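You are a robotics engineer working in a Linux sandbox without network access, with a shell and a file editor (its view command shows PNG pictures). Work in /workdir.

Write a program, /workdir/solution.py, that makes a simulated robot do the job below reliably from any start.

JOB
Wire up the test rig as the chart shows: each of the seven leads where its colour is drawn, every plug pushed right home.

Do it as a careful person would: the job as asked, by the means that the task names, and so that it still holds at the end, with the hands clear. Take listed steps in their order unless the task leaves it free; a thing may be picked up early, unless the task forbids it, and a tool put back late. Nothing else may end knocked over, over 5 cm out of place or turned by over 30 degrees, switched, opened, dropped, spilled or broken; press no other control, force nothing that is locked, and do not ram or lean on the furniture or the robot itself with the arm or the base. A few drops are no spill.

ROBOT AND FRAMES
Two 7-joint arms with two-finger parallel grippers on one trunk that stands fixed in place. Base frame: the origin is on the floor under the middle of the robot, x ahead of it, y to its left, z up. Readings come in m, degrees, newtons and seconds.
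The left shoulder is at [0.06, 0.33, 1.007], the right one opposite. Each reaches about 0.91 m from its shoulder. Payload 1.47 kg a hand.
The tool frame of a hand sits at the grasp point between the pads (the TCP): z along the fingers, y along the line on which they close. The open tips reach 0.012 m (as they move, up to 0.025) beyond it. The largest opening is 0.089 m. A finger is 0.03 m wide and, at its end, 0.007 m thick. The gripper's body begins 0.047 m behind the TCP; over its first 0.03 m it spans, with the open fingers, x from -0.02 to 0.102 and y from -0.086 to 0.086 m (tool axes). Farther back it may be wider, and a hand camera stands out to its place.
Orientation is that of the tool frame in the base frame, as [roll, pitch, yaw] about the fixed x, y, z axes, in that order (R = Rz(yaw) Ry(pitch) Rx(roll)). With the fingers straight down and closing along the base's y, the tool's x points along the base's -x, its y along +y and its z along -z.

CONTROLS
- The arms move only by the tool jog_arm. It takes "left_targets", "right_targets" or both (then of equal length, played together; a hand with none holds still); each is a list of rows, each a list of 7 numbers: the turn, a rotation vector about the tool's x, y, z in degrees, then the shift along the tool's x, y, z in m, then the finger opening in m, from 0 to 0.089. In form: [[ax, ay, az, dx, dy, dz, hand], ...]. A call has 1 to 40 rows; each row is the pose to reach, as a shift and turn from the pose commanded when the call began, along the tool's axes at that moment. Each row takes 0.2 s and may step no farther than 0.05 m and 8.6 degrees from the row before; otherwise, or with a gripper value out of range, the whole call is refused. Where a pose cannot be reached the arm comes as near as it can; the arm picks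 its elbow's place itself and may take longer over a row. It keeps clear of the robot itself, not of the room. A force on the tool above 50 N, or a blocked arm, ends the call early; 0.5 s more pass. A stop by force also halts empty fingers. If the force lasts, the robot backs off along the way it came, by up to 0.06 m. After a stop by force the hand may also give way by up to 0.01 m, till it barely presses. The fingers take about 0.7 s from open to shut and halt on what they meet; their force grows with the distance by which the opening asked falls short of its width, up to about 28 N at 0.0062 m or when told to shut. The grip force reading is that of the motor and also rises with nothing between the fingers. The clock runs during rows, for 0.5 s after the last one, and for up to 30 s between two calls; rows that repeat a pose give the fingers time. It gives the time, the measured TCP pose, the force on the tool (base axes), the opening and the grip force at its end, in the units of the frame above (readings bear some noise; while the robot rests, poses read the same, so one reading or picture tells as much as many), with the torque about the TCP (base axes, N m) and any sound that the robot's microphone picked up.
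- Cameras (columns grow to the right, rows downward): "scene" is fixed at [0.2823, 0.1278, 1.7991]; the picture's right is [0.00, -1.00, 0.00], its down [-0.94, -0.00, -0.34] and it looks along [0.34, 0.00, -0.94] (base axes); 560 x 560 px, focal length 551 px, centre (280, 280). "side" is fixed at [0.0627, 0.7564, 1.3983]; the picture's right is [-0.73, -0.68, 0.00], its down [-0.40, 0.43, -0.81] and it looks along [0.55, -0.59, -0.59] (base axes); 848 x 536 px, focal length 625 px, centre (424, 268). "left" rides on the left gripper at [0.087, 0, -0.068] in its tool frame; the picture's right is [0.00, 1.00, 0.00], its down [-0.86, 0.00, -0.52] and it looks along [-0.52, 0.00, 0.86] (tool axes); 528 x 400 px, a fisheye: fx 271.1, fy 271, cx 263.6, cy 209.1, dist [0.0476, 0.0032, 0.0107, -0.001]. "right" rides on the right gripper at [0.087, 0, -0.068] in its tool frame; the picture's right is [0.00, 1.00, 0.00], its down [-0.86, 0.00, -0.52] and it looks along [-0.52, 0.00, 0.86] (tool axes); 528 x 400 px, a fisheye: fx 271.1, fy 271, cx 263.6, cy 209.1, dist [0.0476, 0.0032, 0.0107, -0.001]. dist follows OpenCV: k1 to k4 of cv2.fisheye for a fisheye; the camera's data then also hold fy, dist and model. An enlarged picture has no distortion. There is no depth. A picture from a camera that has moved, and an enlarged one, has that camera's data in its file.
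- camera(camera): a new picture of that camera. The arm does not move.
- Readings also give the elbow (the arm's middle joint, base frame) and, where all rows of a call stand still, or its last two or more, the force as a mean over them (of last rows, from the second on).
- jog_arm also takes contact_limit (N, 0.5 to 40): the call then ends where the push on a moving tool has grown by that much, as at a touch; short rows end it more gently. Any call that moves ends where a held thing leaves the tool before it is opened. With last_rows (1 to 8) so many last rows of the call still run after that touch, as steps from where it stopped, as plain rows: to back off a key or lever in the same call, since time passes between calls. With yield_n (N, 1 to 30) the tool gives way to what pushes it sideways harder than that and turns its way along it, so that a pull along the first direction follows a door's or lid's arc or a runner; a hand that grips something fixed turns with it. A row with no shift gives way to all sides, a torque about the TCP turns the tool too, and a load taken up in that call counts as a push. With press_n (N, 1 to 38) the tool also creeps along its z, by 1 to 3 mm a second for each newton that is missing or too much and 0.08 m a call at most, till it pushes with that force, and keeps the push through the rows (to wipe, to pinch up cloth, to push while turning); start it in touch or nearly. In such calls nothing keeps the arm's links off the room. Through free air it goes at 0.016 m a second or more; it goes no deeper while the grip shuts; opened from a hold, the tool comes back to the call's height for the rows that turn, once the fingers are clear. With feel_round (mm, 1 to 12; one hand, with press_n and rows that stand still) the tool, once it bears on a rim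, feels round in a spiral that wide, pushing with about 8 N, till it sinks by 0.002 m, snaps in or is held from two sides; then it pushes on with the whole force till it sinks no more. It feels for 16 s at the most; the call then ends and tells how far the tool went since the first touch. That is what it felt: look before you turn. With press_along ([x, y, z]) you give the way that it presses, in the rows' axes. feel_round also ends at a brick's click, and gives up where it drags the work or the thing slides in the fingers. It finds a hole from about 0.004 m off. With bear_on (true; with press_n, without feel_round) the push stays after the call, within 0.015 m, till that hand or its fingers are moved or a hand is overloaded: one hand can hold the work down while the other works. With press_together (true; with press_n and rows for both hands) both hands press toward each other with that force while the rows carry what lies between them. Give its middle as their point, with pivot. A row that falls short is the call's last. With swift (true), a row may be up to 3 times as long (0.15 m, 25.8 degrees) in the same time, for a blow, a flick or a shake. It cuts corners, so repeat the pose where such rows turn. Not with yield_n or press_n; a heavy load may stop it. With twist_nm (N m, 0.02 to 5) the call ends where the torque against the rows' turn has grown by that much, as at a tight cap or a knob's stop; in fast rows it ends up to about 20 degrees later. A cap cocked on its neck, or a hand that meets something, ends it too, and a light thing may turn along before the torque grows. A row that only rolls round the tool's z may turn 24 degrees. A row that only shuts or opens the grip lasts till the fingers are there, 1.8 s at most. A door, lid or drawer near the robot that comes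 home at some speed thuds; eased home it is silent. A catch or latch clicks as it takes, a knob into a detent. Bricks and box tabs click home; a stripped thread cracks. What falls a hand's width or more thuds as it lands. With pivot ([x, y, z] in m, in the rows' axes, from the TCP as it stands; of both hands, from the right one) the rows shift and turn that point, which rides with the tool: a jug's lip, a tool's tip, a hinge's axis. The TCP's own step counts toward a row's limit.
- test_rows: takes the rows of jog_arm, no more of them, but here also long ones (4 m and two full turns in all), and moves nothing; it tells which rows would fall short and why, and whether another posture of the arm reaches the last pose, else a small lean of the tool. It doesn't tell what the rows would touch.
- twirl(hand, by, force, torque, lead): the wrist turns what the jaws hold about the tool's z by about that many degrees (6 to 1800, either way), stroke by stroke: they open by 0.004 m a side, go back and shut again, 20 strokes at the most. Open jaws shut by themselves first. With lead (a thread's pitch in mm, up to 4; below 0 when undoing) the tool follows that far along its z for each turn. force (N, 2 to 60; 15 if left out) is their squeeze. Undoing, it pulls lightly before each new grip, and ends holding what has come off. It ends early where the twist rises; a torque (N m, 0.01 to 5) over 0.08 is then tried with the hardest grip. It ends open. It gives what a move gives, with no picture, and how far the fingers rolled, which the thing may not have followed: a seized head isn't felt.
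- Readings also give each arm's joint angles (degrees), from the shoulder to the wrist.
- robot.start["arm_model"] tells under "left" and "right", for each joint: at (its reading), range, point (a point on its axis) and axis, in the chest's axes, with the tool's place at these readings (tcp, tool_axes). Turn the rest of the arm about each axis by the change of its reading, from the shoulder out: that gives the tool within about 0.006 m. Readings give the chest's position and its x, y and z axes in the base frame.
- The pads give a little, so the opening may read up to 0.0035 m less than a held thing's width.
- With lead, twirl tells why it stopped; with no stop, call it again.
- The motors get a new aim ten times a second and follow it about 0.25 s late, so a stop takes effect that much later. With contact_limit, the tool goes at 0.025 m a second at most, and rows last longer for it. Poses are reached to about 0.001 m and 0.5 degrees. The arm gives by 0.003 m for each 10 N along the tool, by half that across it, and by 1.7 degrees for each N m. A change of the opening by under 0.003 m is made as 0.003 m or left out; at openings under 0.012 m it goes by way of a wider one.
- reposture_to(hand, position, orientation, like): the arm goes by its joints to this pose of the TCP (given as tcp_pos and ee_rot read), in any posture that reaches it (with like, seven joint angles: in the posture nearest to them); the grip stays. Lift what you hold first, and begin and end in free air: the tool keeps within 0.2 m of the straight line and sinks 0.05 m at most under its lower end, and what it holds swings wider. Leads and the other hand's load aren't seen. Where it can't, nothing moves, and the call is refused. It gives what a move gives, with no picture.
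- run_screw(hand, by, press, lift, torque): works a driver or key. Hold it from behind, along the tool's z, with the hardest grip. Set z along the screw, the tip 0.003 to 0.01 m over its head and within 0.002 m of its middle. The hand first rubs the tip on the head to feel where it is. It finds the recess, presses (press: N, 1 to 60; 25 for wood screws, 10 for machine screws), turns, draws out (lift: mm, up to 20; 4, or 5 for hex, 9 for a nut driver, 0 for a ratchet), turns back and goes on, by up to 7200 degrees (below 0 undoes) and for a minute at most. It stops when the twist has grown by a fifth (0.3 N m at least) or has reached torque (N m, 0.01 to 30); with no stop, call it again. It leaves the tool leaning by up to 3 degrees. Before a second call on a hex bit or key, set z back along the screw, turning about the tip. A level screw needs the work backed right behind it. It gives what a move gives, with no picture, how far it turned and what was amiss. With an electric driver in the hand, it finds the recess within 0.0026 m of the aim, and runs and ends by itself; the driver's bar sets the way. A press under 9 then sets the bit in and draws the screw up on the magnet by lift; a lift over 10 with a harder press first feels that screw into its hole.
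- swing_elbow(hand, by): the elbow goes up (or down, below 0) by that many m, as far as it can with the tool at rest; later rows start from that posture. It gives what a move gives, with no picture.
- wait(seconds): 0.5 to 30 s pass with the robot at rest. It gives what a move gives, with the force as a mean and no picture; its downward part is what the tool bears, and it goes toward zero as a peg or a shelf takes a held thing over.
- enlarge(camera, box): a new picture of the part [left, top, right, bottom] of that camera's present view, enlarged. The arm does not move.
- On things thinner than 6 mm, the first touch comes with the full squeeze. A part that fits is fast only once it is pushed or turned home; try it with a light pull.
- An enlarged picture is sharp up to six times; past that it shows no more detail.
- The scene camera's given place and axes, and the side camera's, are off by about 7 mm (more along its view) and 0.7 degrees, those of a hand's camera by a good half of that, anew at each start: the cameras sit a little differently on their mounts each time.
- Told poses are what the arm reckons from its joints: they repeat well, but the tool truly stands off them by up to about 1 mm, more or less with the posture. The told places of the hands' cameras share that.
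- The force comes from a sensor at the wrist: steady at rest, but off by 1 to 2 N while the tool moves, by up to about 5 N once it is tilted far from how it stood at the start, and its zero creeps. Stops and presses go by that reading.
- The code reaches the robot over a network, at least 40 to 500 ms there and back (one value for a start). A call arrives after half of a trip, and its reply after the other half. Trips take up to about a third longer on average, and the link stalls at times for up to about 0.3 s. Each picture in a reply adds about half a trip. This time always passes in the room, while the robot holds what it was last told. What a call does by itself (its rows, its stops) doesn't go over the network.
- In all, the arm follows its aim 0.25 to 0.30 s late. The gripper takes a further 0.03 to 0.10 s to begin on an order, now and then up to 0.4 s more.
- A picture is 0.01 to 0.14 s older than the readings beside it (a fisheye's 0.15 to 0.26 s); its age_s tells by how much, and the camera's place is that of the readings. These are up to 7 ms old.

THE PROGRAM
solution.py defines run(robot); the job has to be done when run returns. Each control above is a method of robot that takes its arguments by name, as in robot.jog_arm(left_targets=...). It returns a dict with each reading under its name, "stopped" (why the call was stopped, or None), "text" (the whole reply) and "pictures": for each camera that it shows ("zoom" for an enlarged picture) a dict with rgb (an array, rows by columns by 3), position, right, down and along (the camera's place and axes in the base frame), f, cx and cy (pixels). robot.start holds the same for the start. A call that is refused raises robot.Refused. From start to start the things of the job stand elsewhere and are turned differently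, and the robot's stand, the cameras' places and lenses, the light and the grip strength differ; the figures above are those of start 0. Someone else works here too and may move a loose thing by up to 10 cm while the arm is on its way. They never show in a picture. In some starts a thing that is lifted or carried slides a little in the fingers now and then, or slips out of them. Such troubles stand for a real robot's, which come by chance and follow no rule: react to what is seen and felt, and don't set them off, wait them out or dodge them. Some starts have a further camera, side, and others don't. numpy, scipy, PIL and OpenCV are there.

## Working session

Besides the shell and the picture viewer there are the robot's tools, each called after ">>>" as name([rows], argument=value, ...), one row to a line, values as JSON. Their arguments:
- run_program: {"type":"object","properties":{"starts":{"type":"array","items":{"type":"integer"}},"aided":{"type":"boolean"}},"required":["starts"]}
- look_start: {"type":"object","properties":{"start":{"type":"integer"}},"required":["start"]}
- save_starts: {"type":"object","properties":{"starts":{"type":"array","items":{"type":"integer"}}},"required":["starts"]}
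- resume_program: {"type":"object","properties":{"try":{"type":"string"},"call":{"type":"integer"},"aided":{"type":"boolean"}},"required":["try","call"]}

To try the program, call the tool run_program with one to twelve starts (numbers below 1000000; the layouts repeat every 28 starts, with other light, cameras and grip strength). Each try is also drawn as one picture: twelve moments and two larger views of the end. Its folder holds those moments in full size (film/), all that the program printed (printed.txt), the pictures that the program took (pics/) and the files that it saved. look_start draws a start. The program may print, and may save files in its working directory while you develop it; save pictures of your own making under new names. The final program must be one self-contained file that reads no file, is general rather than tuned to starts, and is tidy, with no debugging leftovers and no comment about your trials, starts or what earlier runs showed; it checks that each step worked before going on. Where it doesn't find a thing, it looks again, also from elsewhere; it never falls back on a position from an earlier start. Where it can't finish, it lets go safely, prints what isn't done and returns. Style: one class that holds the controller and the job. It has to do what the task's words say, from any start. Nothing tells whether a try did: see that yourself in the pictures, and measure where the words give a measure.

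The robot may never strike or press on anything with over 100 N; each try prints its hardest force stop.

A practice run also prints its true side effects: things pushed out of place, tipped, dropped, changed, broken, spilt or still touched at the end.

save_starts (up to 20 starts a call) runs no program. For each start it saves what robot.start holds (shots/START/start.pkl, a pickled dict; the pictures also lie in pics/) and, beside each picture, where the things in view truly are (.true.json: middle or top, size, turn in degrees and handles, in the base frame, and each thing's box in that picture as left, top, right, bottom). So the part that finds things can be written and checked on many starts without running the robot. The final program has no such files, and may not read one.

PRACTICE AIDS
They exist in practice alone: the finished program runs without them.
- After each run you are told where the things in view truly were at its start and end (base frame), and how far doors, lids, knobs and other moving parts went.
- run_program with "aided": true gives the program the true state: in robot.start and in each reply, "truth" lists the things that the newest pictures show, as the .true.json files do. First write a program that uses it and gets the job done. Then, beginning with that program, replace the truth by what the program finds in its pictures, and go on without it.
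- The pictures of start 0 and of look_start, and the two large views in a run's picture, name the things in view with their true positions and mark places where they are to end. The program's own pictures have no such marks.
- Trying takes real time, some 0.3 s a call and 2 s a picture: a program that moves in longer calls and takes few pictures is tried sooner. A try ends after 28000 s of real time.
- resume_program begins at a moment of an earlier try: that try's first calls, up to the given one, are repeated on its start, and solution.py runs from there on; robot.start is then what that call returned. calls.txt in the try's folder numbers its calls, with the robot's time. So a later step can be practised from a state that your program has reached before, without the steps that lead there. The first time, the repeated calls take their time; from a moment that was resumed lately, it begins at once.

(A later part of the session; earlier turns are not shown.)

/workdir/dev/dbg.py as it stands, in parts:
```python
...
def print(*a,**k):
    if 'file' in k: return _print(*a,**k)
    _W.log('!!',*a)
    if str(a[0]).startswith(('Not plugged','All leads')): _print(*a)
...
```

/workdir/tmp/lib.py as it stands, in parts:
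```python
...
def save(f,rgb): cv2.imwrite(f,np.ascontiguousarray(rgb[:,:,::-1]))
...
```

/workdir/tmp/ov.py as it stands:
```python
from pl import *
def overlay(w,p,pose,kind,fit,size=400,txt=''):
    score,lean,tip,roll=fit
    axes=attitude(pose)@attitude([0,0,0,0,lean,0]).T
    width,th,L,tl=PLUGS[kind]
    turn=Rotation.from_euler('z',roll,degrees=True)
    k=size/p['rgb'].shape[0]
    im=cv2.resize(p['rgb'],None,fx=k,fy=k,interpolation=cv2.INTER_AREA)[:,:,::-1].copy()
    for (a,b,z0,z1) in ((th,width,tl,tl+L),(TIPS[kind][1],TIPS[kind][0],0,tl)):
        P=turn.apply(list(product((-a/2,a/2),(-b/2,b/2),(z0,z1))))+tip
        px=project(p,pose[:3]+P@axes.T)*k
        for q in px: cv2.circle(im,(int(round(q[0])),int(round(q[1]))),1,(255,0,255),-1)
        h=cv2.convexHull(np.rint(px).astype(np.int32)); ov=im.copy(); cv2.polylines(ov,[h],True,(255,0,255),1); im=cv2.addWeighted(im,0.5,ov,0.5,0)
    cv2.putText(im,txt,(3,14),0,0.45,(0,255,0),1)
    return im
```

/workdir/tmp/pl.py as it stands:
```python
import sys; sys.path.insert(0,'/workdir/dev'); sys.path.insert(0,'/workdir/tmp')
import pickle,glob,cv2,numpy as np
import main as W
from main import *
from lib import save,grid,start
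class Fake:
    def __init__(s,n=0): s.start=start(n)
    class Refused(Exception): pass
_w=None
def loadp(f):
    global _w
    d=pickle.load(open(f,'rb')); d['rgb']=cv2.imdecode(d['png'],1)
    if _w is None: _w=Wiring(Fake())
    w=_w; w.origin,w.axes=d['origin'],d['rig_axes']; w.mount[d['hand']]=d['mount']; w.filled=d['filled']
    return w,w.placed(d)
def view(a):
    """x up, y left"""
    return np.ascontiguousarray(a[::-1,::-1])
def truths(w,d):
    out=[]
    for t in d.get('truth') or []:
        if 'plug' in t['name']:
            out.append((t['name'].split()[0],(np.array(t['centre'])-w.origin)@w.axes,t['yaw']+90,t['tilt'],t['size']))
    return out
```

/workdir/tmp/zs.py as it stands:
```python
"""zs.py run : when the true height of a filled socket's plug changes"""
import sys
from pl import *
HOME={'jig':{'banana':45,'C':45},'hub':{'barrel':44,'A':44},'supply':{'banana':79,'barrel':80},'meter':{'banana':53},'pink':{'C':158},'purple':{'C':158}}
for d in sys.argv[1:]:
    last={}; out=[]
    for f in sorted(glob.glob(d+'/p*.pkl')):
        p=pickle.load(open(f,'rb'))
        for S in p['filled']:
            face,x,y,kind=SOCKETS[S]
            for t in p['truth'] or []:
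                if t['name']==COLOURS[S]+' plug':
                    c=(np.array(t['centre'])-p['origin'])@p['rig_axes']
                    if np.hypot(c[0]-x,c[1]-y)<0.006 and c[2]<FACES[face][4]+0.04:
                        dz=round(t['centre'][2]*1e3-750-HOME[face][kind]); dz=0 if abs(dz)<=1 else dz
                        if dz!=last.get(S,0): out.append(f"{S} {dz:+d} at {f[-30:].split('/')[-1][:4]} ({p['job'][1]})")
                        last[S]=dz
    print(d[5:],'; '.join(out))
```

View /workdir/tmp/m.png

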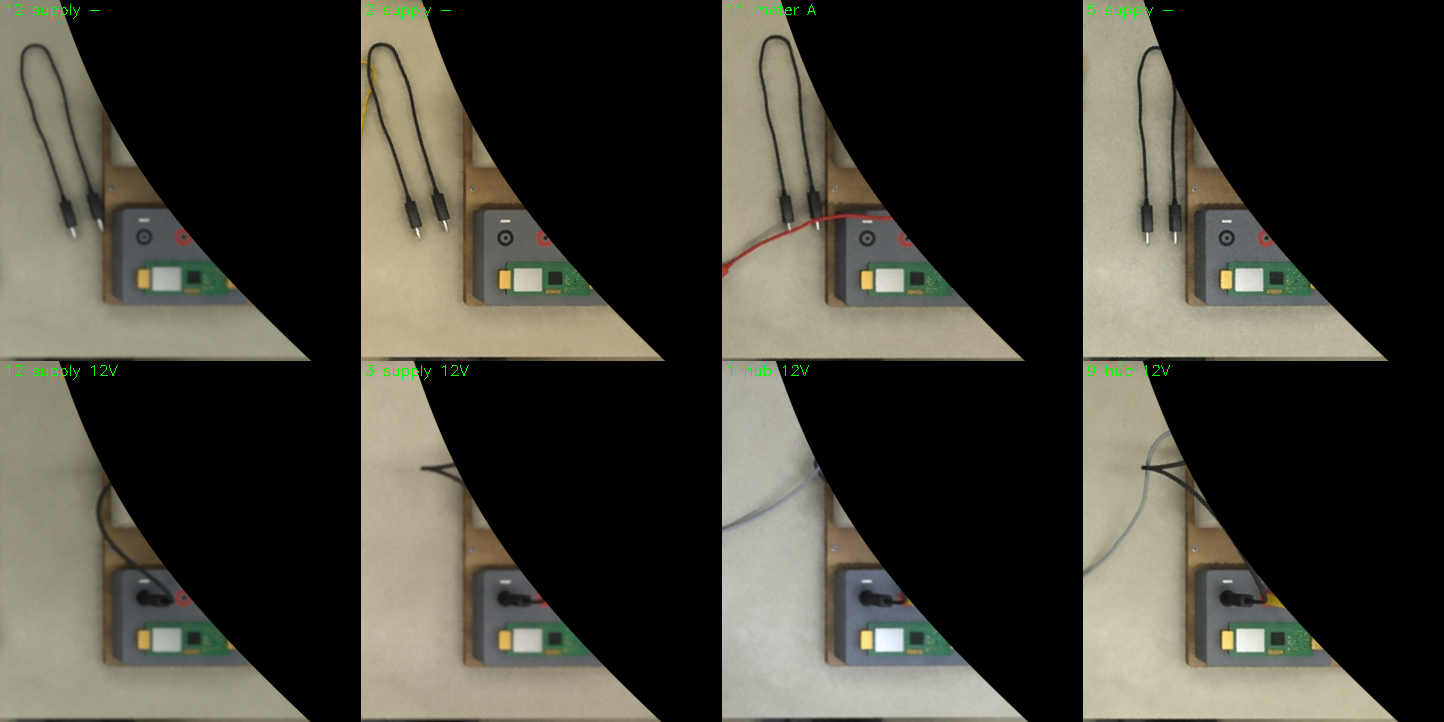

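```bash
cd /workdir && ls runs/035_start12 | head -50; ls runs/035_start12/film; cat tmp/sm.py; cat tmp/ed.py; cat tmp/g1.py; python tmp/zs.py runs/035_start*
```

```text
calls.txt
film
film.png
lens.pkl
log.txt
p001_survey.pkl
p002_survey.pkl
p003_survey.pkl
p004_survey.pkl
p005_survey.pkl
p006_survey.pkl
p007_survey.pkl
p008_survey.pkl
p009_survey.pkl
p010_survey.pkl
p011_find_plugs.pkl
p012_look_closely.pkl
p013_gauge.arg
p013_gauge.pkl
p014_find_plugs.pkl
p015_look_closely.pkl
p016_gauge.arg
p016_gauge.pkl
p017_find_plugs.pkl
p018_look_closely.pkl
p019_find_plugs.pkl
p020_look_closely.pkl
p021_gauge.arg
p021_gauge.pkl
p022_gauge.arg
p022_gauge.pkl
p023_find_plugs.pkl
p024_look_closely.pkl
p025_find_plugs.pkl
p026_look_closely.pkl
p027_find_plugs.pkl
p028_look_closely.pkl
p029_gauge.arg
p029_gauge.pkl
p030_find_plugs.pkl
p031_look_closely.pkl
p032_gauge.arg
p032_gauge.pkl
p033_find_plugs.pkl
p034_look_closely.pkl
p035_find_plugs.pkl
p036_look_closely.pkl
p037_gauge.arg
p037_gauge.pkl
p038_find_plugs.pkl
00_0s.png
01_54s.png
02_92s.png
03_149s.png
04_206s.png
05_320s.png
06_441s.png
07_640s.png
08_752s.png
09_926s.png
10_1087s.png
11_1325s.png
import sys,re
# one line per socket: tactics, failures
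for f in sys.argv[1:]:
    print('---',f.split('/')[1]); line=''; prev=None; n0=0
    L=open(f).read().split('\n')
    for i,l in enumerate(L):
        if l.startswith('=='):
            m=re.match(r'== (\w+) (.*) call (\d+)',l); key=m.group(2)
            if key!=prev:
                if line: print(line[:W] if (W:=int(__import__('os').environ.get('W',260))) else line)
                line=f"{m.group(3)} {key}:"; prev=key
            else: line+=' =='
        elif l.startswith('>>'):
            ok=not any(x.startswith('   no way') for x in L[i+1:next((j for j in range(i+1,len(L)) if L[j].startswith(('>>','=='))),len(L))])
            m=re.match(r'>> (\w+) (.*) \[ *(\S+) +(\S+) .*\] (\S+)',l)
            if not m: line+=' ANEW'
            elif ok: line+=f" {m.group(1)[0].upper()}{'e' if 'edge' in m.group(2) else ''}({m.group(3)[:-1]},{m.group(4)[:-1]},{m.group(5)})"
        elif 'PUSH' in l: line+=' ok' if ' OK ' in l else ' FAIL'
        elif l.startswith('!!'): line+=' !'+l.split(': ')[-1].replace('the ','')[:22]
        elif 'pop' in l: line+=' POP'
        elif 'thud' in l: line+=' THUD'
        elif re.search(r'above 50|blocked',l): line+=' STOP'
    print(line[:300])
s=open('/workdir/dev/main.py').read()
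def rep(a,b):
    global s
    assert s.count(a)>=1,a
    s=s.replace(a,b)
def between(a,b,new):
    global s
    i=s.index(a); j=s.index(b,i); s=s[:i]+new+s[j:]
def done():
    open('/workdir/dev/main.py','w').write(s)
    open('/workdir/solution.py','w').write(s+open('/workdir/dev/dbg.py').read())
    compile(s,'m','exec')
import sys,time
from ov import *
from multiprocessing import Pool
def one(f):
    w,p=loadp(f); pose,gap,kind,rolls,*re=pickle.load(open(f[:-3]+"arg","rb")); reach=re[0] if re else 0.028+PLUGS[kind][3]
    t=time.time(); fit=w.fit_held(p,pose,gap,p["job"][0],kind,rolls,reach); t=time.time()-t
    tr=[x for x in truths(w,p) if np.linalg.norm(x[1]-pose[:3])<0.04]
    sc,lean,tip,roll=fit; axes=attitude(pose)@attitude([0,0,0,0,lean,0]).T
    c=pose[:3]+axes@(tip+[0,0,(PLUGS[kind][2]+PLUGS[kind][3])/2])
    txt=f"{f[9:-10]} {p['job'][0][:3]} s{sc*1e3:.0f} l{lean} tip {tip[0]*1e3:.1f} {tip[2]*1e3:.1f} r{roll:.0f}"
    bad=False
    if tr:
        e=(c-tr[0][1])*1e3; txt+=f" | tilt {tr[0][3]} err {e[0]:.1f} {e[1]:.1f} {e[2]:.1f}"; bad=abs(abs(lean-pose[4])-tr[0][3])>3 or max(abs(e[[0,2]]))>2.5
    return txt+(' BAD' if bad else ''),overlay(w,p,pose,kind,fit,300,txt[:30]),bad,t
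if __name__=='__main__':
    fs=sorted(sum((glob.glob(a) for a in sys.argv[1:]),[]))
    with Pool(2) as P: R=P.map(one,fs)
    for r in R: print(r[0])
    print('bad',sum(r[2] for r in R),'of',len(R),'time',np.mean([r[3] for r in R]))
    ims=[r[1] for r in R if r[2]][:15]
    if ims:
        while len(ims)%5: ims.append(ims[0]*0)
        cv2.imwrite('/workdir/tmp/m.png',np.vstack([np.hstack(ims[i:i+5]) for i in range(0,len(ims),5)]))
035_start1 
035_start10 
035_start11 supply + +2 at p015 (meter A); supply + +3 at p035 (jig +)
035_start12 supply - +3 at p023 (jig -); supply - +4 at p025 (jig -); supply - +8 at p029 (jig -); jig + +2 at p064 (hub 12V)
035_start2 supply - +3 at p023 (jig -); supply - +8 at p029 (jig -); supply - +9 at p037 (jig -)
035_start3 
035_start5 
035_start9 
```

```bash
cd /workdir && grep -h "PUSH supply [+-]\|PUSH meter A" runs/035_start*/log.txt | cut -c1-330; for s in 1 2 3 5 9 10 11 12; do grep RIG runs/035_start$s/log.txt | cut -c1-60; done
```

```text
  PUSH supply + OK (-1.0,-1.6)1.5:3 2.6:5 6.2:2 7.1:5 7.4:7 8.0:10 8.7:13 13.0:11* 13.0:14 | 12.1:3 12.1:8 12.1:10 12.1:13 12.1:18 | miss [-2.2 -2. ]
  PUSH meter A OK (-1.0,-1.0)2.9:5 7.0:3 7.6:5 8.7:9 9.1:11 10.1:15 12.9:12* 12.9:17 | 8.7:5 8.7:7 9.2:10 9.1:14 | miss [-1.1 -1.2]
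  PUSH supply - OK (-0.9,-1.6)2.1:4 6.3:2 6.8:5 7.8:8 8.3:10 8.5:12 13.2:10* 13.3:13 | 11.0:4 10.9:7 10.8:10 10.8:15 | miss [-1.6 -1.6]
  PUSH supply + OK (0.2,0.4)4.3:4 8.2:2 8.5:6 9.3:8 10.1:10 10.7:13 15.2:9* 15.2:12 15.2:17 | 11.7:3 11.7:6 11.6:8 11.6:13 11.5:15 | miss [-0.5  0.6]
  PUSH meter A OK (-0.9,0.6)3.9:4 5.0:5 8.7:4 8.6:6 9.6:8 10.1:10 10.6:12 11.2:15 15.3:12* 15.3:16 | 11.2:3 11.2:7 11.1:8 11.2:12 11.2:14 | miss [-1.7  0.7]
  PUSH supply - OK (-0.3,0.3)4.2:6 7.9:4 8.1:6 8.9:8 9.5:11 10.1:13 10.7:15 14.9:11* 14.8:15 | 10.3:3 10.3:7 10.1:9 10.1:12 10.0:14 | miss [-1.3  0.5]
  PUSH supply + OK (-0.3,-0.7)2.3:4 6.5:2 6.6:6 7.1:7 8.2:10 8.8:13 9.1:15 11.2:15 11.3:19 11.4:22 | 8.2:5 8.3:8 8.3:11 8.4:13 | miss [-1.8 -0.5]
  PUSH meter A OK (-0.2,0.1)1.6:5 6.2:3 6.5:5 7.6:8 7.8:9 8.7:14 13.2:10* 13.3:13 | 9.2:3 9.2:8 9.1:9 9.1:14 | miss [-0.2 -0.1]
  PUSH supply - OK (-0.5,-0.8)2.1:5 6.0:2 6.7:5 7.3:7 8.0:10 8.4:13 9.1:14 13.1:12* 13.1:16 | 9.1:3 9.0:7 9.0:9 8.9:13 8.9:15 | miss [-0.6 -0.8]
  PUSH supply + OK (-0.1,-0.9)3.8:5 8.0:3 7.9:6 8.9:8 9.5:10 10.3:13 10.6:15 15.0:12* 15.0:16 | 10.9:4 10.9:7 10.8:10 10.6:12 10.5:17 | miss [-1.1 -0.8]
  PUSH meter A OK (-0.4,-0.5)3.4:4 4.0:6 7.9:4 8.4:7 9.1:9 9.4:10 9.9:13 10.5:15 14.5:12* 14.5:15 | 10.8:4 10.7:6 10.5:9 10.5:11 10.4:14 | miss [-1.4 -0.2]
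  PUSH supply - FAIL (-1.7,-1.0)3.6:4 4.3:6 7.2:4 8.3:6 9.1:9 9.4:10 9.9:13 10.0:15 10.1:17 10.1:21 10.0:22 | miss [-1.4 -0.2]
  PUSH supply - OK (-0.7,-0.8)0.0:0 0.7:2 2.1:3 3.8:4 7.5:3 7.8:5 8.0:7 8.4:9 9.2:12 9.6:14 9.9:16 11.4:17 12.0:19 12.3:22* | 9.9:3 9.9:5 9.8:8 9.6:10 9.9:14 | miss [-1.4 -1.1]
  PUSH supply + FAIL (-0.2,-0.3)-0.4:7 (-2.3,0.7)3.6:3 4.3:4 5.1:6 9.1:4 9.7:7 10.0:9 10.9:12 11.3:13 11.5:15 13.5:16 13.5:19 13.6:22 | 12.2:3 12.2:6 12.1:8 12.1:12 12.1:14 12.3:16 12.4:19 12.5:21 12.5:24 | miss [0. 0.]
  PUSH supply + OK (-1.8,0.5)4.0:3 4.9:5 5.3:6 9.3:3 9.7:6 10.3:8 10.6:10 11.1:13 15.4:12* 15.3:13 15.4:15 | 12.1:4 12.0:5 12.0:8 11.9:11 11.8:14 | miss [-2.9  0.5]
  PUSH meter A OK (-2.2,0.2)2.6:4 3.4:6 7.1:4 7.5:6 8.6:10 9.0:12 9.5:14 9.5:17 13.6:14* | 10.2:5 10.1:7 10.1:8 10.1:12 10.1:16 | miss [-2.9  0.4]
  PUSH supply - OK (-1.8,0.1)3.0:4 3.7:6 7.5:6 8.1:8 8.5:10 8.9:12 9.7:14 10.2:17 11.9:17 11.9:21 13.4:22* | 11.2:4 11.1:6 11.0:10 10.9:12 11.1:16 | miss [-3.   0.5]
  PUSH supply + FAIL (-0.9,-0.1)-0.4:10 (-2.2,-0.6)3.1:3 4.3:6 7.9:3 8.4:7 9.2:12 9.3:14 9.6:18 10.0:21 | miss [0. 0.]
  PUSH supply + OK (-0.9,-0.7)4.6:5 8.4:3 8.9:6 9.8:9 10.2:12 15.1:8* 15.2:13 | 10.6:6 10.5:9 10.7:14 | miss [-1.4 -0.8]
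  PUSH meter A OK (-0.9,-0.7)4.2:5 8.1:3 8.6:6 9.4:9 9.8:10 10.3:13 15.0:10* 14.9:14 | 11.4:3 11.4:7 11.4:10 11.3:15 | miss [-0.9 -0.4]
  PUSH supply - FAIL (-2.2,-0.4)3.4:4 4.5:6 7.8:3 8.2:8 8.5:12 8.8:14 9.0:18 9.1:21 9.2:25 | miss [-0.9 -0.4]
  PUSH supply - OK (-0.9,-0.5)3.4:6 7.4:4 7.9:7 8.6:10 9.5:13 10.0:15 14.0:11* 14.0:17 | 8.3:6 8.3:9 8.3:13 | miss [-1.3 -0.6]
  PUSH supply + FAIL (-0.6,0.3)1.2:0 2.4:2 3.2:4 4.5:6 7.9:4 8.7:7 9.3:9 9.9:12 10.3:14 12.0:15 12.2:18 12.2:21 | 11.2:5 11.1:7 11.0:11 11.0:14 11.0:16 11.3:20 11.4:23 11.5:25 | miss [0. 0.]
  PUSH supply + OK (0.3,0.5)3.9:5 7.5:3 8.3:5 8.8:7 9.4:11 10.1:13 14.1:10* 14.1:13 14.0:17 | 11.6:5 11.6:7 11.7:11 11.6:14 | miss [-0.3  0.8]
  PUSH meter A OK (0.1,1.1)3.8:4 4.6:6 8.3:3 9.0:6 9.4:9 10.3:11 10.4:14 14.9:12* 14.8:14 | 11.8:4 11.7:6 11.7:9 11.6:11 11.7:14 | miss [-1.   0.9]
  PUSH supply - OK (-0.1,1.0)2.7:4 4.4:6 7.8:4 8.3:7 9.2:8 10.0:11 10.9:14 14.9:12* 14.8:15 | 13.3:3 13.2:5 13.3:9 13.2:12 13.2:16 | miss [-0.5  0.9]
  PUSH supply + OK (0.4,-1.1)4.5:4 5.1:6 9.0:4 9.2:8 10.1:10 10.7:12 11.6:14 15.7:11* 15.6:16 | 11.3:4 11.3:7 11.5:9 11.6:13 11.4:17 | miss [-0. -1.]
  PUSH meter A OK (0.2,-0.3)4.2:4 5.1:6 8.7:4 9.6:7 10.1:10 10.7:12 11.3:14 15.3:11* 15.3:14 | 10.6:5 10.5:7 10.5:10 10.5:15 | miss [-1.  -0.2]
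  PUSH supply - OK (-0.1,-0.4)3.5:5 7.3:2 8.1:6 8.8:8 9.6:11 10.3:15 14.2:10* 14.2:15 | 9.3:4 9.3:8 9.3:11 9.2:16 | miss [-0.9 -0.5]
RIG [0.5171 0.2338 0.7496] 0.0007215396218350254 {'left': ar
RIG [0.6174 0.1826 0.7503] -0.05753673291329907 {'left': arr
RIG [0.4662 0.0825 0.7501] -0.1160784134831646 {'left': arra
RIG [0.5676 0.0818 0.7494] 0.014995820330399704 {'left': arr
RIG [0.517  0.1324 0.7507] 0.166597916424396 {'left': array(
RIG [0.565  0.0823 0.7494] 0.21689169194906305 {'left': arra
RIG [0.5664 0.2325 0.7502] -0.25886444147263216 {'left': arr
RIG [0.6167 0.132  0.7496] 0.0967732939378957 {'left': array
```

```bash
cd /workdir && grep -n "PUSH supply [+-]" -B3 runs/035_start{12,2,3,5,11}/log.txt | grep " t=" | awk '{print $1,$2,$3}' | awk 'NR%3==0'; ls runs/035_start{12,2,3,5,11}/film | tr '\n' ' '; python -c "
from PIL import Image
print(Image.open('runs/035_start12/film/03_149s.png').size)"
```

```text
runs/035_start12/log.txt-56- 80 t=109
runs/035_start12/log.txt-145- 187 t=257
runs/035_start12/log.txt-158- 217 t=295
runs/035_start2/log.txt-56- 89 t=150
runs/035_start2/log.txt-69- 116 t=193
runs/035_start2/log.txt-143- 213 t=379
runs/035_start3/log.txt-53- 75 t=111
runs/035_start3/log.txt-66- 96 t=142
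runs/035_start3/log.txt-155- 198 t=294
runs/035_start3/log.txt-168- 220 t=328
runs/035_start5/log.txt-51- 80 t=122
runs/035_start5/log.txt-64- 104 t=158
runs/035_start5/log.txt-139- 200 t=300
runs/035_start11/log.txt-57- 81 t=123
runs/035_start11/log.txt-132- 175 t=257
runs/035_start11/film: 00_0s.png 01_50s.png 02_96s.png 03_159s.png 04_255s.png 05_355s.png 06_554s.png 07_728s.png 08_899s.png 09_1112s.png 10_1300s.png 11_1537s.png  runs/035_start12/film: 00_0s.png 01_54s.png 02_92s.png 03_149s.png 04_206s.png 05_320s.png 06_441s.png 07_640s.png 08_752s.png 09_926s.png 10_1087s.png 11_1325s.png  runs/035_start2/film: 00_0s.png 01_50s.png 02_96s.png 03_152s.png 04_237s.png 05_370s.png 06_515s.png 07_675s.png 08_833s.png 09_1028s.png 10_1274s.png 11_1491s.png  runs/035_start3/film: 00_0s.png 01_47s.png 02_90s.png 03_143s.png 04_230s.png 05_322s.png 06_495s.png 07_650s.png 08_801s.png 09_989s.png 10_1157s.png 11_1393s.png  runs/035_start5/film: 00_0s.png 01_47s.png 02_100s.png 03_142s.png 04_226s.png 05_349s.png 06_546s.png 07_711s.png 08_884s.png 09_1035s.png 10_1278s.png 11_1528s.png (640, 400)
```

```bash
cd /workdir && python -c "
from PIL import Image
fs=['2/film/03_152s','2/film/05_370s','3/film/03_143s','3/film/05_322s','5/film/03_142s','12/film/05_320s']
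im=Image.new('RGB',(1920,800))
for i,f in enumerate(fs): im.paste(Image.open(f'runs/035_start{f}.png'),(640*(i%3),400*(i//3)))
im.save('tmp/m.png')"
```

```text
(no output)
```

View /workdir/tmp/m.png

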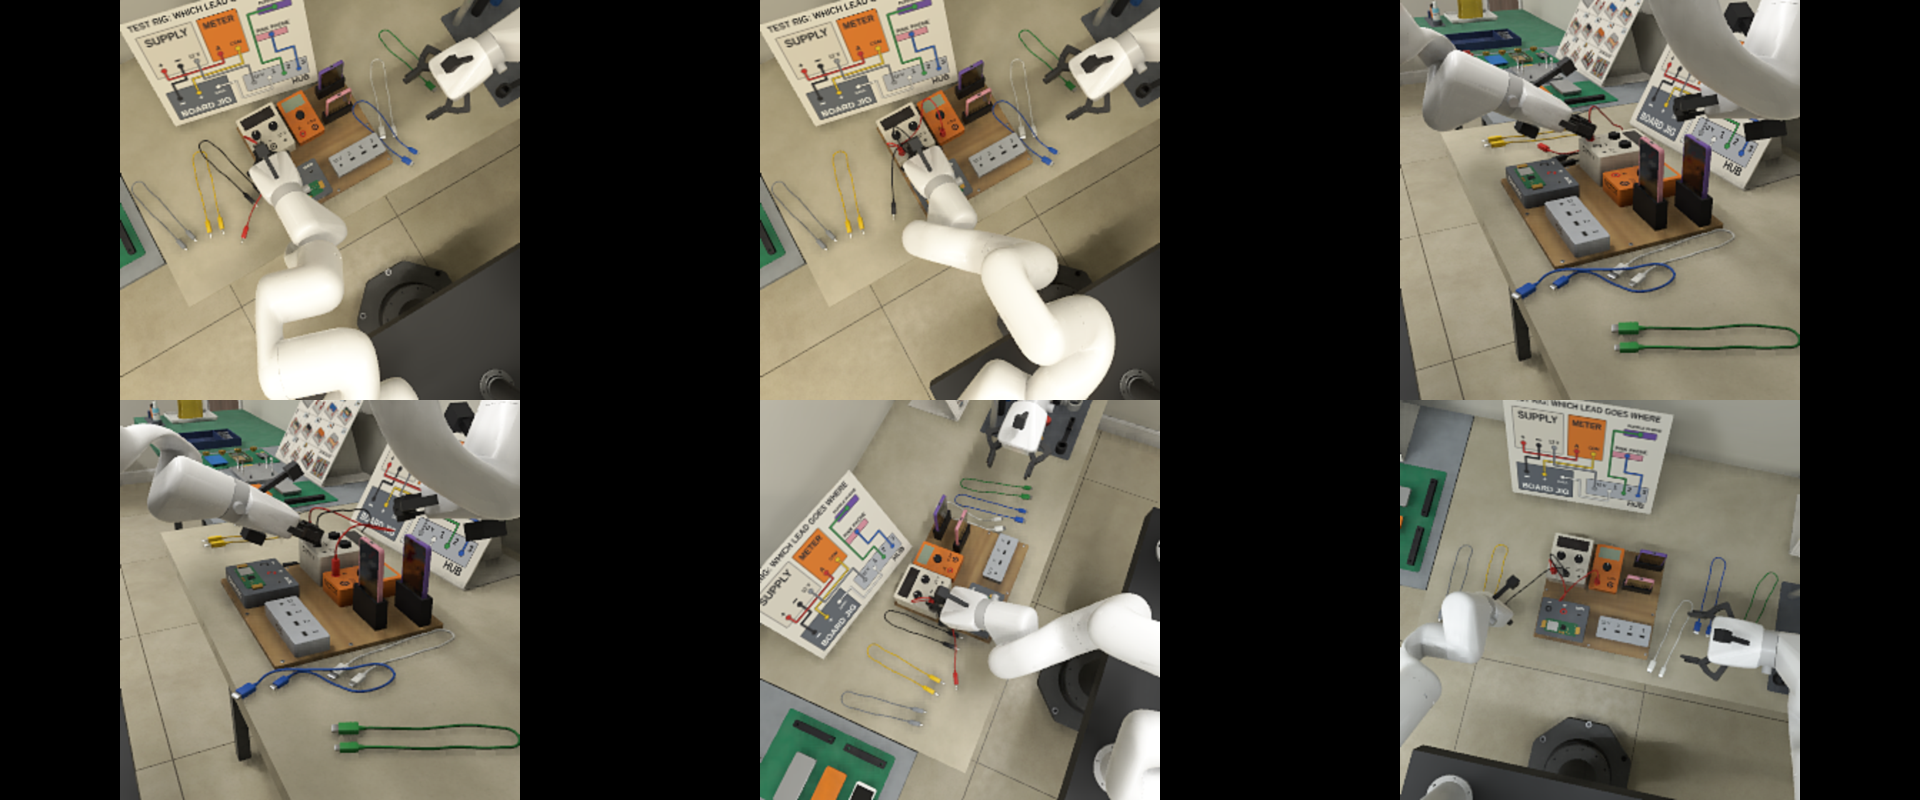

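```bash
cd /workdir && W=200 python tmp/sm.py runs/035_start{1,2,3,5,9,12}/log.txt; cat tmp/ov.py | head -60
```

```text
--- 035_start1
42 supply +: T(47,196,12) ok
79 meter A: T(37,228,300) ok
116 supply -: T(-30,125,16) ok
171 jig -: N(-19,78,344) S(-10,93,344) S(6,144,324) T(2,213,316) ok
254 supply 12V: S(66,335,16) T(0,186,16) ok
308 jig +: T(-59,195,8) ok
343 meter COM: T(-48,203,316) ok
382 hub 12V: T(58,250,292) ok
441 jig DATA: S(-49,-321,0) T(-72,-348,0) FAIL !plug sits badly in fin Ne(-46,-287,300) Ne(-73,-348,12) Se(-47,-289,300) Ne(-73,-305,308) == Ne(-87,-349,12) Ne(-75,-299,316) Se(-75,-300,312) Se(-45,-2
773 hub 1: T(-64,-310,288) !plug sits badly in fin T(-57,-307,304) FAIL
--- 035_start2
46 supply +: T(-75,154,356) FAIL ok
118 meter A: T(-44,187,316) ok
157 supply -: S(33,102,16) T(15,134,40) ok
215 jig -: S(-7,138,332) S(-38,150,328) T(-38,177,316) FAIL !plug sits badly in fin N(-44,174,288) N(-42,185,288) T(-38,200,280) ok
352 supply 12V: S(15,317,16) S(4,348,348) T(-60,185,0) FAIL FAIL FAIL !left hand did not arri THUD T(-55,210,0) ok
538 jig +: S(3,233,348) T(-30,214,348) ok
610 meter COM: T(18,230,276) ok
667 hub 12V: S(-2,92,344) T(-41,155,328) ok
763 jig DATA: Ne(-6,-309,344) S(-8,-322,344) S(11,-278,340) !something lies under f T(-46,-346,344) !plug sits badly in fin T(-46,-348,348) !plug sits badly in fin
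--- 035_start3
49 supply +: T(40,175,328) FAIL ok
98 meter A: S(47,196,288) T(1,199,300) ok
152 supply -: T(59,125,16) FAIL ok
222 jig -: S(69,82,352) S(1,144,320) N(4,142,328) T(-20,158,328) ok
305 supply 12V: S(63,344,28) T(-1,170,28) ok
358 jig +: T(-41,260,356) ok
393 meter COM: T(7,226,304) ok
432 hub 12V: S(60,94,308) S(28,155,312) N(19,172,308) N(23,170,308) S(25,170,308) S(25,166,308) ANEW POP ok == T(-79,195,352) FAIL STOP ok
636 jig DATA: S(16,-332,28) T(-43,-344,28) ok
688 hub 1: T(6,-298,80) FAIL ok
751 purple phone: S(-55,-452,336) T(-2,-349,316) ok
804 hub 2: Te(0,-338,60) FAIL
--- 035_start5
39 supply +: T(-60,185,8) FAIL ok
106 meter A: T(-34,200,300) ok
145 supply -: T(20,122,0) ok
202 jig -: N(18,82,352) S(-2,98,348) S(3,153,328) T(2,183,320) ok
287 supply 12V: T(26,315,8) ok
324 jig +: S(18,222,356) T(-1,197,356) ok
378 meter COM: T(-14,250,296) ok !left hand did not arri
420 hub 12V: T(20,254,296) ok
499 jig DATA: S(40,-306,32) S(-44,-301,20) T(-76,-342,20) !plug sits badly in fin T(-76,-342,12) !plug sits badly in fin N(-77,-340,12) N(-104,-348,8) == Ne(-112,-374,16) Ne(-110,-368,16) Se(-112,-356
845 hub 1:
--- 035_start9
46 supply +: T(-4,184,328) ok
83 meter A: T(15,210,320) ok
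139 supply -: T(66,139,20) ok
194 jig -: S(77,84,348) S(3,147,324) N(14,138,328) N(-8,151,328) T(-28,163,328) ok
294 supply 12V: T(-6,320,0) ok
331 jig +: T(-83,229,348) ok
387 meter COM: T(-53,216,304) ok
427 hub 12V: T(-5,242,304) ok
490 jig DATA: T(49,-342,0) !plug sits badly in fin S(44,-344,4) !fingers shut on nothin S(62,-355,16) T(-60,-357,348) !plug sits badly in fin N(-60,-358,336) N(-69,-356,332) == T(-77,-350,332) !plug sits badly in fin T(-77,-349,324) !plug sits badly in fin Ne(-72,-354,32) Ne(-69,-360,32) Se(-68,-363
--- 035_start12
45 supply +: T(-61,148,4) ok
82 meter A: T(-62,180,320) ok
122 supply -: S(34,84,16) T(20,117,40) FAIL ok
219 jig -: S(15,111,332) S(-15,162,324) T(-66,175,316) ok
291 supply 12V: T(-73,313,0) ok
346 jig +: S(-48,211,0) T(-76,184,0) ok
404 meter COM: T(-38,219,292) ok
445 hub 12V: T(-22,170,336) FAIL !held thing left tool;  S(48,95,328) !fingers shut on nothin ANEW POP !left hand did not arri == T(-25,105,64) ok
588 jig DATA: S(-108,-305,348) T(-89,-344,20) !plug sits badly in fin T(-88,-342,24) !plug sits badly in fin S(-90,-342,24) Ne(-106,-282,12) Ne(-107,-281,12) == Ne(-108,-282,12) Ne(-108,-281,12) Se(-108,-280,8) Se(-90,-342,28) Ne(-61,-328,28) Ne(-62,-328,28) == Ne(-64,-326,28) Ne(-69,-330,28) Se(-66
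from pl import *
def overlay(w,p,pose,kind,fit,size=400,txt=''):
    score,lean,tip,roll=fit
    axes=attitude(pose)@attitude([0,0,0,0,lean,0]).T
    width,th,L,tl=PLUGS[kind]
    turn=Rotation.from_euler('z',roll,degrees=True)
    k=size/p['rgb'].shape[0]
    im=cv2.resize(p['rgb'],None,fx=k,fy=k,interpolation=cv2.INTER_AREA)[:,:,::-1].copy()
    for (a,b,z0,z1) in ((th,width,tl,tl+L),(TIPS[kind][1],TIPS[kind][0],0,tl)):
        P=turn.apply(list(product((-a/2,a/2),(-b/2,b/2),(z0,z1))))+tip
        px=project(p,pose[:3]+P@axes.T)*k
        for q in px: cv2.circle(im,(int(round(q[0])),int(round(q[1]))),1,(255,0,255),-1)
        h=cv2.convexHull(np.rint(px).astype(np.int32)); ov=im.copy(); cv2.polylines(ov,[h],True,(255,0,255),1); im=cv2.addWeighted(im,0.5,ov,0.5,0)
    cv2.putText(im,txt,(3,14),0,0.45,(0,255,0),1)
    return im
```

```bash
cd /workdir && grep -h "PUSH \(jig DATA\|hub [123] \|p[a-z]* phone\|hub 12V\|supply 12V\)" runs/035_start*/log.txt | cut -c8-400
```

```text
supply 12V OK (-1.6,-1.5)0.3:5 0.6:7 1.7:8 2.4:11 3.1:14 7.3:11* 7.3:14 | 4.3:6 4.2:8 4.1:13 4.0:16 | miss [-3.  -1.5]
hub 12V OK (-1.5,-1.1)1.9:6 2.9:8 4.0:12 4.9:15 8.4:11* 8.4:17 | 3.5:8 3.5:12 3.3:15 | miss [-1.5 -0.9]
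jig DATA FAIL (-0.5,0.0)2.7:7 2.7:10 2.7:13 3.1:16 3.9:18 6.7:17 8.7:18 8.7:20 8.7:24 | 3.6:5 3.6:9 3.7:11 3.7:13 3.7:17 3.7:19 3.8:23 3.8:25 | miss [0. 0.]
hub 1 FAIL (0.1,-0.5)1.6:8 (-0.9,0.1)1.6:7 (1.1,0.1)1.6:7 miss [0. 0.]
supply 12V OK (-1.1,1.1)2.7:5 3.5:7 4.7:9 5.6:11 6.0:14 6.7:16 8.1:18 8.9:20 8.9:22 | 7.6:4 7.5:7 7.5:10 9.0:11 10.2:12* 10.3:15 | miss [-0.7  1.2]
hub 12V OK (-0.7,1.3)2.5:6 3.6:7 4.2:9 4.6:12 5.4:15 9.1:12* 9.0:15 | 5.0:3 4.9:7 4.9:10 4.8:14 | miss [-1.5  1.5]
supply 12V OK (-0.6,-0.9)-0.1:5 1.4:7 1.7:8 2.4:11 2.7:13 4.7:14 5.1:17 6.7:18* | 3.0:3 2.9:6 2.6:9 2.6:12 2.7:14 | miss [-1.4 -0.5]
hub 12V OK (-0.4,-0.8)1.8:5 3.1:8 3.7:10 4.7:14 8.7:11* 8.7:15 | 2.6:4 2.6:9 2.6:12 2.3:16 | miss [-0.2 -0.6]
jig DATA OK (-0.6,0.4)-0.1:6 0.2:8 0.3:11 1.1:11 2.0:14 4.5:14* | -1.4:3 -1.5:6 -0.9:9 -0.9:10 -0.9:14 | miss [-1.3 -0.2]
hub 1 OK (-1.0,0.6)1.5:5 1.8:8 3.3:10 3.7:12 4.2:14 7.9:11* 8.0:15 | 3.2:1 3.2:4 3.4:8 3.4:10 3.4:13 | miss [-1.6 -0.2]
purple phone OK (-1.7,0.6)0.9:5 (-2.2,0.4)1.0:5 (-0.9,0.8)1.0:5 (-1.7,-0.4)0.2:5 (-1.6,1.2)0.8:4 1.2:7 1.5:8 2.4:10 2.5:11 3.2:14 3.6:15 7.0:14* | -5.8:2 -5.8:5 -5.8:7 -6.2:10 -6.2:12 -6.0:15 | miss [-4.   0.7]
hub 2 OK (-2.3,0.2)1.5:5 2.0:7 3.1:9 3.5:12 3.9:14 4.4:17 8.7:15* | 2.2:4 2.2:8 2.2:11 2.2:13 | miss [-3.5 -0.3]
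pink phone OK (-2.7,0.3)0.4:5 0.8:8 1.0:10 2.3:11 2.6:13 3.3:15 6.3:14* | -4.9:3 -5.2:6 -5.2:8 -5.2:12 -5.1:14 | miss [-3.7  0.7]
supply 12V OK (-0.9,-0.9)1.2:5 1.5:7 2.7:9 3.4:11 3.9:13 4.3:15 7.3:15* | 3.7:5 3.6:8 4.4:9 4.4:11 4.4:14 | miss [-1.7 -0.6]
hub 12V FAIL  miss [-1.8  0. ]
hub 12V OK (-1.3,-0.1)2.3:5 2.6:7 3.7:8 4.3:11 4.7:14 4.9:14 8.8:14* | 7.9:5 7.8:8 7.7:12 7.8:14 | miss [-2.1  0.1]
supply 12V FAIL (-2.7,1.0)1.5:4 1.3:7 1.4:9 1.4:12 1.5:15 1.6:17 1.9:18 3.4:20 4.9:21 6.7:22 | 3.6:4 3.7:6 3.9:10 3.8:12 3.8:15 3.9:18 3.9:20 3.6:22 3.8:24 | miss [-1.7  0.4]
supply 12V FAIL (-2.6,0.8)2.0:5 2.5:6 3.7:7 3.7:9 3.7:12 3.8:15 3.7:18 3.7:21 3.6:23 | miss [-1.7  0.4]
supply 12V FAIL (-2.9,0.7)1.6:4 2.4:6 3.7:8 3.7:11 3.7:12 3.8:15 3.7:18 3.8:22 | miss [-1.7  0.4]
supply 12V OK (-3.0,1.1)2.5:4 3.3:6 4.5:7 4.9:10 5.2:11 5.6:13 5.9:16 9.6:14* | 6.9:3 6.8:6 6.9:8 6.9:12 6.8:14 | miss [-3.8  1. ]
hub 12V OK (-1.8,1.1)2.3:5 2.8:7 4.0:10 4.9:13 5.2:14 9.3:12* 9.2:16 | 6.2:4 6.1:9 6.0:12 6.3:13 | miss [-2.1  1. ]
supply 12V OK (-1.7,-0.8)1.7:5 3.3:7 3.7:9 4.3:12 5.1:15 8.9:13* 8.9:18 | 5.7:6 5.6:9 5.6:11 5.4:16 | miss [-1.7 -0.4]
supply 12V OK (-0.8,-0.3)1.4:6 1.6:7 3.4:10 3.9:13 8.4:10* 8.4:16 | 7.5:6 7.5:8 7.5:14 | miss [-1.  -0.1]
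hub 12V FAIL (-0.7,-0.6)0.1:0 (-0.8,-0.1)-4.5:0 (2.6,-0.4)-9.1:0 (-0.2,-2.3)-13.8:0 (0.2,1.0)-18.3:0 (1.3,-1.3)-23.0:0 (1.5,1.2)-27.5:0 (-1.7,-1.4)-32.0:0 (-1.7,0.9)-36.7:0 (3.3,-1.5)-41.9:0 (3.2,1.0)-46.8:0 (-2.3,-0.3)-51.7:0 (3.9,-0.6)-56.6:0 | miss [-1.  -0.1]
hub 12V OK (-0.8,-0.4)1.6:5 3.4:8 4.2:11 4.6:14 8.8:10* 8.8:15 | 5.4:4 5.4:7 5.3:13 5.3:16 | miss [-0.7 -0.3]
jig DATA OK (-0.2,-0.1)-0.1:9 (-0.7,0.3)0.2:8 (0.6,0.3)0.2:8 (-0.7,-0.3)0.8:7 2.0:10 2.6:12 5.1:13* | -0.2:4 0.0:8 1.2:9 1.2:12 1.1:16 | miss [-1.  -0.5]
hub 1 FAIL (-1.9,-0.1)3.9:6 3.9:11 3.9:16 4.0:20 4.7:24 | miss [-1.  -0.5]
hub 1 OK (-1.3,-0.3)2.8:8 4.6:10 5.2:13 9.5:10* 9.4:15 | 3.4:7 3.3:10 3.3:16 | miss [-1.6 -0.7]
purple phone OK (-1.4,-0.5)0.7:6 1.1:8 2.2:10 2.9:13 4.5:10* 6.5:14 | -4.7:3 -4.8:7 -4.9:10 -4.9:14 | miss [-3.3 -0.1]
hub 2 FAIL (-1.6,-0.5)-1.0:12 (-2.1,-0.5)-1.1:12 (0.8,-1.4)1.6:7 2.6:9 3.5:13 4.6:16 4.8:20 5.0:26 | miss [-3.3 -0.1]
supply 12V OK (-0.4,1.1)1.4:6 2.8:7 3.2:8 3.9:11 4.4:14 8.7:11* 8.7:14 | 5.4:5 5.4:7 5.4:8 5.0:13 4.8:15 | miss [-0.9  1.1]
hub 12V OK (-0.0,1.1)3.0:5 3.5:7 4.7:8 5.7:11 6.3:15 10.3:12* 10.2:15 | 7.2:3 7.1:8 7.0:11 7.0:15 | miss [-0.   1.2]
supply 12V OK (-0.7,-0.4)1.8:4 2.3:7 3.8:9 4.2:11 4.8:14 8.9:11* 8.9:14 | 4.4:3 4.4:8 4.3:10 4.3:14 | miss [-1.  -0.2]
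hub 12V OK (-0.5,-0.0)3.1:7 4.3:8 5.1:12 5.6:13 9.9:10* 10.0:17 | 4.5:4 4.5:7 4.3:13 4.4:19 | miss [-0.8  0.2]
```

```bash
cd /workdir && grep -h -i "above 50\|blocked\|stopped" runs/035_start*/log.txt | grep -v "contact\|touch" | cut -c1-250 | head -20; grep -h "nudge<" runs/035_start*/log.txt | cut -c1-260 | grep -i "went\|press" | head -12
```

```text
  58 t=84 peck<push_in l [104.0 46.5 116.5 | 0 59.8 -0] F=[1.6, 0.9, 0.6] gap=12.0 q=[35, 26, -27, 150, 3, -52, 13] stopped in row 5 (left hand): the force on the tool changed by as much as was asked; the commanded pose now lies on the row's line, as
  68 t=94 ease_off<ease_off l [101.6 44.3 100.6 | 0 60.8 0] F=[5.8, 0.2, 1.3] gap=12.0 q=[34, 31, -26, 149, 5, -56, 14] stopped in row 2 (left hand): the force on the tool changed by as much as was asked; the commanded pose now lies on the row's line
  77 t=104 ease_off<ease_off l [108.5 44.1 101.5 | -0 60.0 -0] F=[5.6, 1.2, 0.1] gap=12.0 q=[33, 30, -25, 148, 3, -54, 14] stopped in row 3 (left hand): the force on the tool changed by as much as was asked; the commanded pose now lies on the row's l
  97 t=143 peck<push_in l [106.3 -76.5 83.2 | 0 59.8 -0] F=[2.8, 0.6, 0.9] gap=12.0 q=[168, -50, -130, 132, 39, -71, -39] stopped in row 10 (left hand): the force on the tool changed by as much as was asked; the commanded pose now lies on the row's l
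  106 t=152 ease_off<ease_off l [105.4 -76.4 71.6 | 0 60.9 -0] F=[5.7, -0.6, -0.1] gap=12.0 q=[169, -54, -132, 131, 36, -74, -38] stopped in row 3 (left hand): the force on the tool changed by as much as was asked; the commanded pose now lies on the 
  114 t=161 ease_off<ease_off l [109.3 -76.0 75.3 | 0 59.7 -0] F=[4.7, -0.8, 0.2] gap=12.0 q=[168, -52, -130, 131, 38, -72, -39] stopped in row 2 (left hand): the force on the tool changed by as much as was asked; the commanded pose now lies on the r
  152 t=202 peck<push_in l [107.2 9.3 113.1 | 0 58.2 0] F=[2.7, -1.0, 0.8] gap=12.0 q=[36, 25, -20, 147, 15, -47, 6] stopped in row 9 (left hand): the force on the tool changed by as much as was asked; the commanded pose now lies on the row's line, a
  161 t=211 ease_off<ease_off l [106.2 9.5 100.3 | 0 59.7 0] F=[1.6, 0.1, 0.9] gap=12.0 q=[35, 29, -19, 147, 15, -52, 8] stopped in row 2 (left hand): the force on the tool changed by as much as was asked; the commanded pose now lies on the row's lin
  169 t=220 ease_off<ease_off l [111.5 9.2 102.8 | 0 60.6 0] F=[4.3, 0.9, 0.6] gap=12.0 q=[34, 30, -18, 146, 14, -53, 8] stopped in row 3 (left hand): the force on the tool changed by as much as was asked; the commanded pose now lies on the row's lin
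  237 t=338 peck<push_in l [9.0 41.2 74.0 | -0 52.1 -0] F=[1.7, 0.9, 1.0] gap=12.0 q=[139, -39, -120, 161, 31, -67, -34] stopped in row 8 (left hand): the force on the tool changed by as much as was asked; the commanded pose now lies on the row's lin
  245 t=346 ease_off<ease_off l [8.4 41.5 61.6 | -0 53.0 -0] F=[5.3, 0.4, 0.3] gap=12.0 q=[141, -43, -124, 160, 27, -71, -35] stopped in row 2 (left hand): the force on the tool changed by as much as was asked; the commanded pose now lies on the row'
  252 t=354 ease_off<ease_off l [10.5 41.7 68.8 | 0 60.7 -0] F=[2.5, 1.0, 1.5] gap=12.0 q=[145, -51, -130, 159, 18, -84, -34] stopped in row 2 (left hand): the force on the tool changed by as much as was asked; the commanded pose now lies on the row'
  290 t=420 peck<push_in l [103.1 -25.7 109.7 | -0 60.0 0] F=[1.5, 1.1, 1.1] gap=12.0 q=[41, 28, -19, 146, 22, -50, 6] stopped in row 6 (left hand): the force on the tool changed by as much as was asked; the commanded pose now lies on the row's line,
  298 t=428 ease_off<ease_off l [101.2 -25.5 100.3 | -0 61.2 0] F=[5.4, 0.2, 0.4] gap=12.0 q=[40, 31, -18, 145, 21, -53, 8] stopped in row 2 (left hand): the force on the tool changed by as much as was asked; the commanded pose now lies on the row's 
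  306 t=436 ease_off<ease_off l [111.1 -25.4 103.6 | 0 60.9 0] F=[5.4, 0.5, 0.8] gap=12.0 q=[40, 31, -18, 144, 22, -51, 7] stopped in row 2 (left hand): the force on the tool changed by as much as was asked; the commanded pose now lies on the row's l
  326 t=476 peck<push_in l [7.5 -1.8 78.9 | -0 58.1 -0] F=[2.8, 0.9, 1.1] gap=12.0 q=[52, 29, -27, 163, 18, -62, 18] stopped in row 9 (left hand): the force on the tool changed by as much as was asked; the commanded pose now lies on the row's line, a
  334 t=484 ease_off<ease_off l [6.7 -1.6 66.4 | 0 58.7 -0] F=[5.6, 0.7, 0.6] gap=12.0 q=[52, 34, -25, 161, 19, -64, 20] stopped in row 2 (left hand): the force on the tool changed by as much as was asked; the commanded pose now lies on the row's lin
  341 t=491 ease_off<ease_off l [11.1 -1.8 69.5 | 0 60.7 -0] F=[5.1, 0.6, 0.8] gap=12.0 q=[51, 36, -25, 160, 19, -67, 21] stopped in row 2 (left hand): the force on the tool changed by as much as was asked; the commanded pose now lies on the row's li
  362 t=529 peck<push_in l [106.2 -114.4 86.9 | 0 57.8 0] F=[2.5, 0.9, 0.9] gap=12.0 q=[172, -53, -126, 125, 46, -72, -46] stopped in row 6 (left hand): the force on the tool changed by as much as was asked; the commanded pose now lies on the row's l
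  372 t=539 ease_off<ease_off l [106.4 -114.6 72.2 | 0 58.8 -0] F=[3.9, -0.4, 1.1] gap=12.0 q=[173, -56, -128, 125, 42, -74, -44] stopped in row 3 (left hand): the force on the tool changed by as much as was asked; the commanded pose now lies on the 
```

```bash
cd /workdir && cat tmp/pl.py; cat tmp/c1.py; cat dev/mkexp.py
```

```text
import sys; sys.path.insert(0,'/workdir/dev'); sys.path.insert(0,'/workdir/tmp')
import pickle,glob,cv2,numpy as np
import main as W
from main import *
from lib import save,grid,start
class Fake:
    def __init__(s,n=0): s.start=start(n)
    class Refused(Exception): pass
_w=None
def loadp(f):
    global _w
    d=pickle.load(open(f,'rb')); d['rgb']=cv2.imdecode(d['png'],1)
    if _w is None: _w=Wiring(Fake())
    w=_w; w.origin,w.axes=d['origin'],d['rig_axes']; w.mount[d['hand']]=d['mount']; w.filled=d['filled']
    return w,w.placed(d)
def view(a):
    """x up, y left"""
    return np.ascontiguousarray(a[::-1,::-1])
def truths(w,d):
    out=[]
    for t in d.get('truth') or []:
        if 'plug' in t['name']:
            out.append((t['name'].split()[0],(np.array(t['centre'])-w.origin)@w.axes,t['yaw']+90,t['tilt'],t['size']))
    return out
import sys
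from pl import *
from multiprocessing import Pool
def one(f):
    w,p=loadp(f); colour=p['job'][0]
    if COLS and colour not in COLS: return None
    kinds={SOCKETS[n][3] for n in LEADS[colour] if n not in p['filled']}
    shapes=[s for s in PLUGS if s.split()[0] in kinds]
    raw=pickle.load(open(f,'rb')); raw['rgb']=p['rgb']; view=w.view(raw,p['about'],0.08,0.0005)
    found=[q for q in w.detect(view,colour,shapes,range(0,360,4)) if np.linalg.norm(q['place']-p['about'])<0.05]
    out=[]
    for t in p['truth'] or []:
        if t['name']!=colour+' plug': continue
        c=(np.array(t['centre'])-w.origin)@w.axes
        if c[2]>0.02 or np.linalg.norm((c-p['about'])[:2])>0.045: continue
        out.append((c,t))
    x,y=mesh(-0.045,0.045,-0.045,0.045,0.0003); im=sample(p,points(-x,-y,0.008)+p['about']*[1,1,0]).astype(np.uint8)[:,:,::-1].copy()
    px=lambda q:(int((0.045-(q[1]-p['about'][1]))/0.0003),int((0.045-(q[0]-p['about'][0]))/0.0003))
    for q in found:
        W_,_,L,_=PLUGS[q['kind']]; fw,sw=heading(q['yaw'])
        for a,b in ((1,1),(1,-1),(-1,-1),(-1,1)): cv2.circle(im,px(q['place']+a*L/2*fw+b*W_/2*sw),2,(255,0,255) if a>0 else (255,0,0),-1)
    txt=[]
    for c,t in out:
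        q=min(found,key=lambda q:np.linalg.norm(q['place']-c),default=None)
        if q is None or np.linalg.norm((q['place']-c)[:2])>0.015: txt.append(f"MISS z{c[2]*1e3:.0f} t{t['tilt']}"); continue
        fw,sw=heading(q['yaw']); e=q['place']+PLUGS[q['kind']][3]/2*fw-c
        txt.append(f"{q['kind'].replace(' on edge','e')} {q['score']:.2f} {e@fw*1e3:.1f} {e@sw*1e3:.1f} w{t['size'][0]*1e3:.0f} z{c[2]*1e3:.0f} t{t['tilt']}")
    for i,s in enumerate([f[14:-17]]+txt): cv2.putText(im,s,(2,12+13*i),0,0.42,(0,0,200),1)
    return f[9:-17],txt,im
if __name__=='__main__':
    COLS=sys.argv[2].split(','); fs=[]; N=int(sys.argv[3]); skip=int(sys.argv[4]) if len(sys.argv)>4 else 0
    for d in sorted(glob.glob(sys.argv[1])): fs+=[f for f in sorted(glob.glob(d+'/p*_look_closely.pkl')) if pickle.load(open(f,'rb'))['job'][0] in COLS][skip:skip+N]
    with Pool(2) as P: R=[r for r in P.map(one,fs) if r]
    pickle.dump(R,open('/workdir/tmp/c1.pkl','wb')); print(len(R))
    seen=set(); ims=[]
    for n,t,im in R:
        k=n.split('/')[0]
        if sum(s[0]==k for s in seen)<99: seen.add((k,n)); ims.append(im); print(n,t)
    ims=ims[:25]
    while len(ims)%5: ims.append(ims[0]*0)
    cv2.imwrite('/workdir/tmp/m.png',np.vstack([np.hstack(ims[i:i+5]) for i in range(0,len(ims),5)]))
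"""mkexp.py state.pkl exp.py : builds solution.py that resumes with the given state and runs exp(w)"""
import sys,pickle,base64,zlib,numpy as np
st=pickle.load(open(sys.argv[1],'rb'))
import os
if 'lens' not in st: st['lens']=pickle.load(open(os.path.dirname(sys.argv[1])+'/lens.pkl','rb'))
if isinstance(st['filled'],set): st['filled']=dict.fromkeys(st['filled'])
for h in st['lens']:
    st['lens'][h]=dict(st['lens'][h],rgb=np.zeros_like(st['lens'][h]['rgb']))
blob=base64.b64encode(zlib.compress(pickle.dumps(st))).decode()
src=open('/workdir/dev/main.py').read()+open('/workdir/dev/dbg.py').read()+open(sys.argv[2]).read()
src+=f'''
BLOB="{blob}"
def run(robot):
    import base64,zlib
    st=_pickle.loads(zlib.decompress(base64.b64decode(BLOB)))
    robot.start=dict(robot.start,pictures=st['lens'],arm_model={{h:dict(point=st['joints'][h]) for h in SIDE}})
    global _W
    _W=w=Dbg(robot); w.__dict__.update(st)
    try: exp(w)
    except Exception: w.log(_tb.format_exc()); print(_tb.format_exc()[-600:])
    w.log('END real',round(_time.time()-w.t0))
'''
open('/workdir/solution.py','w').write(src)
```

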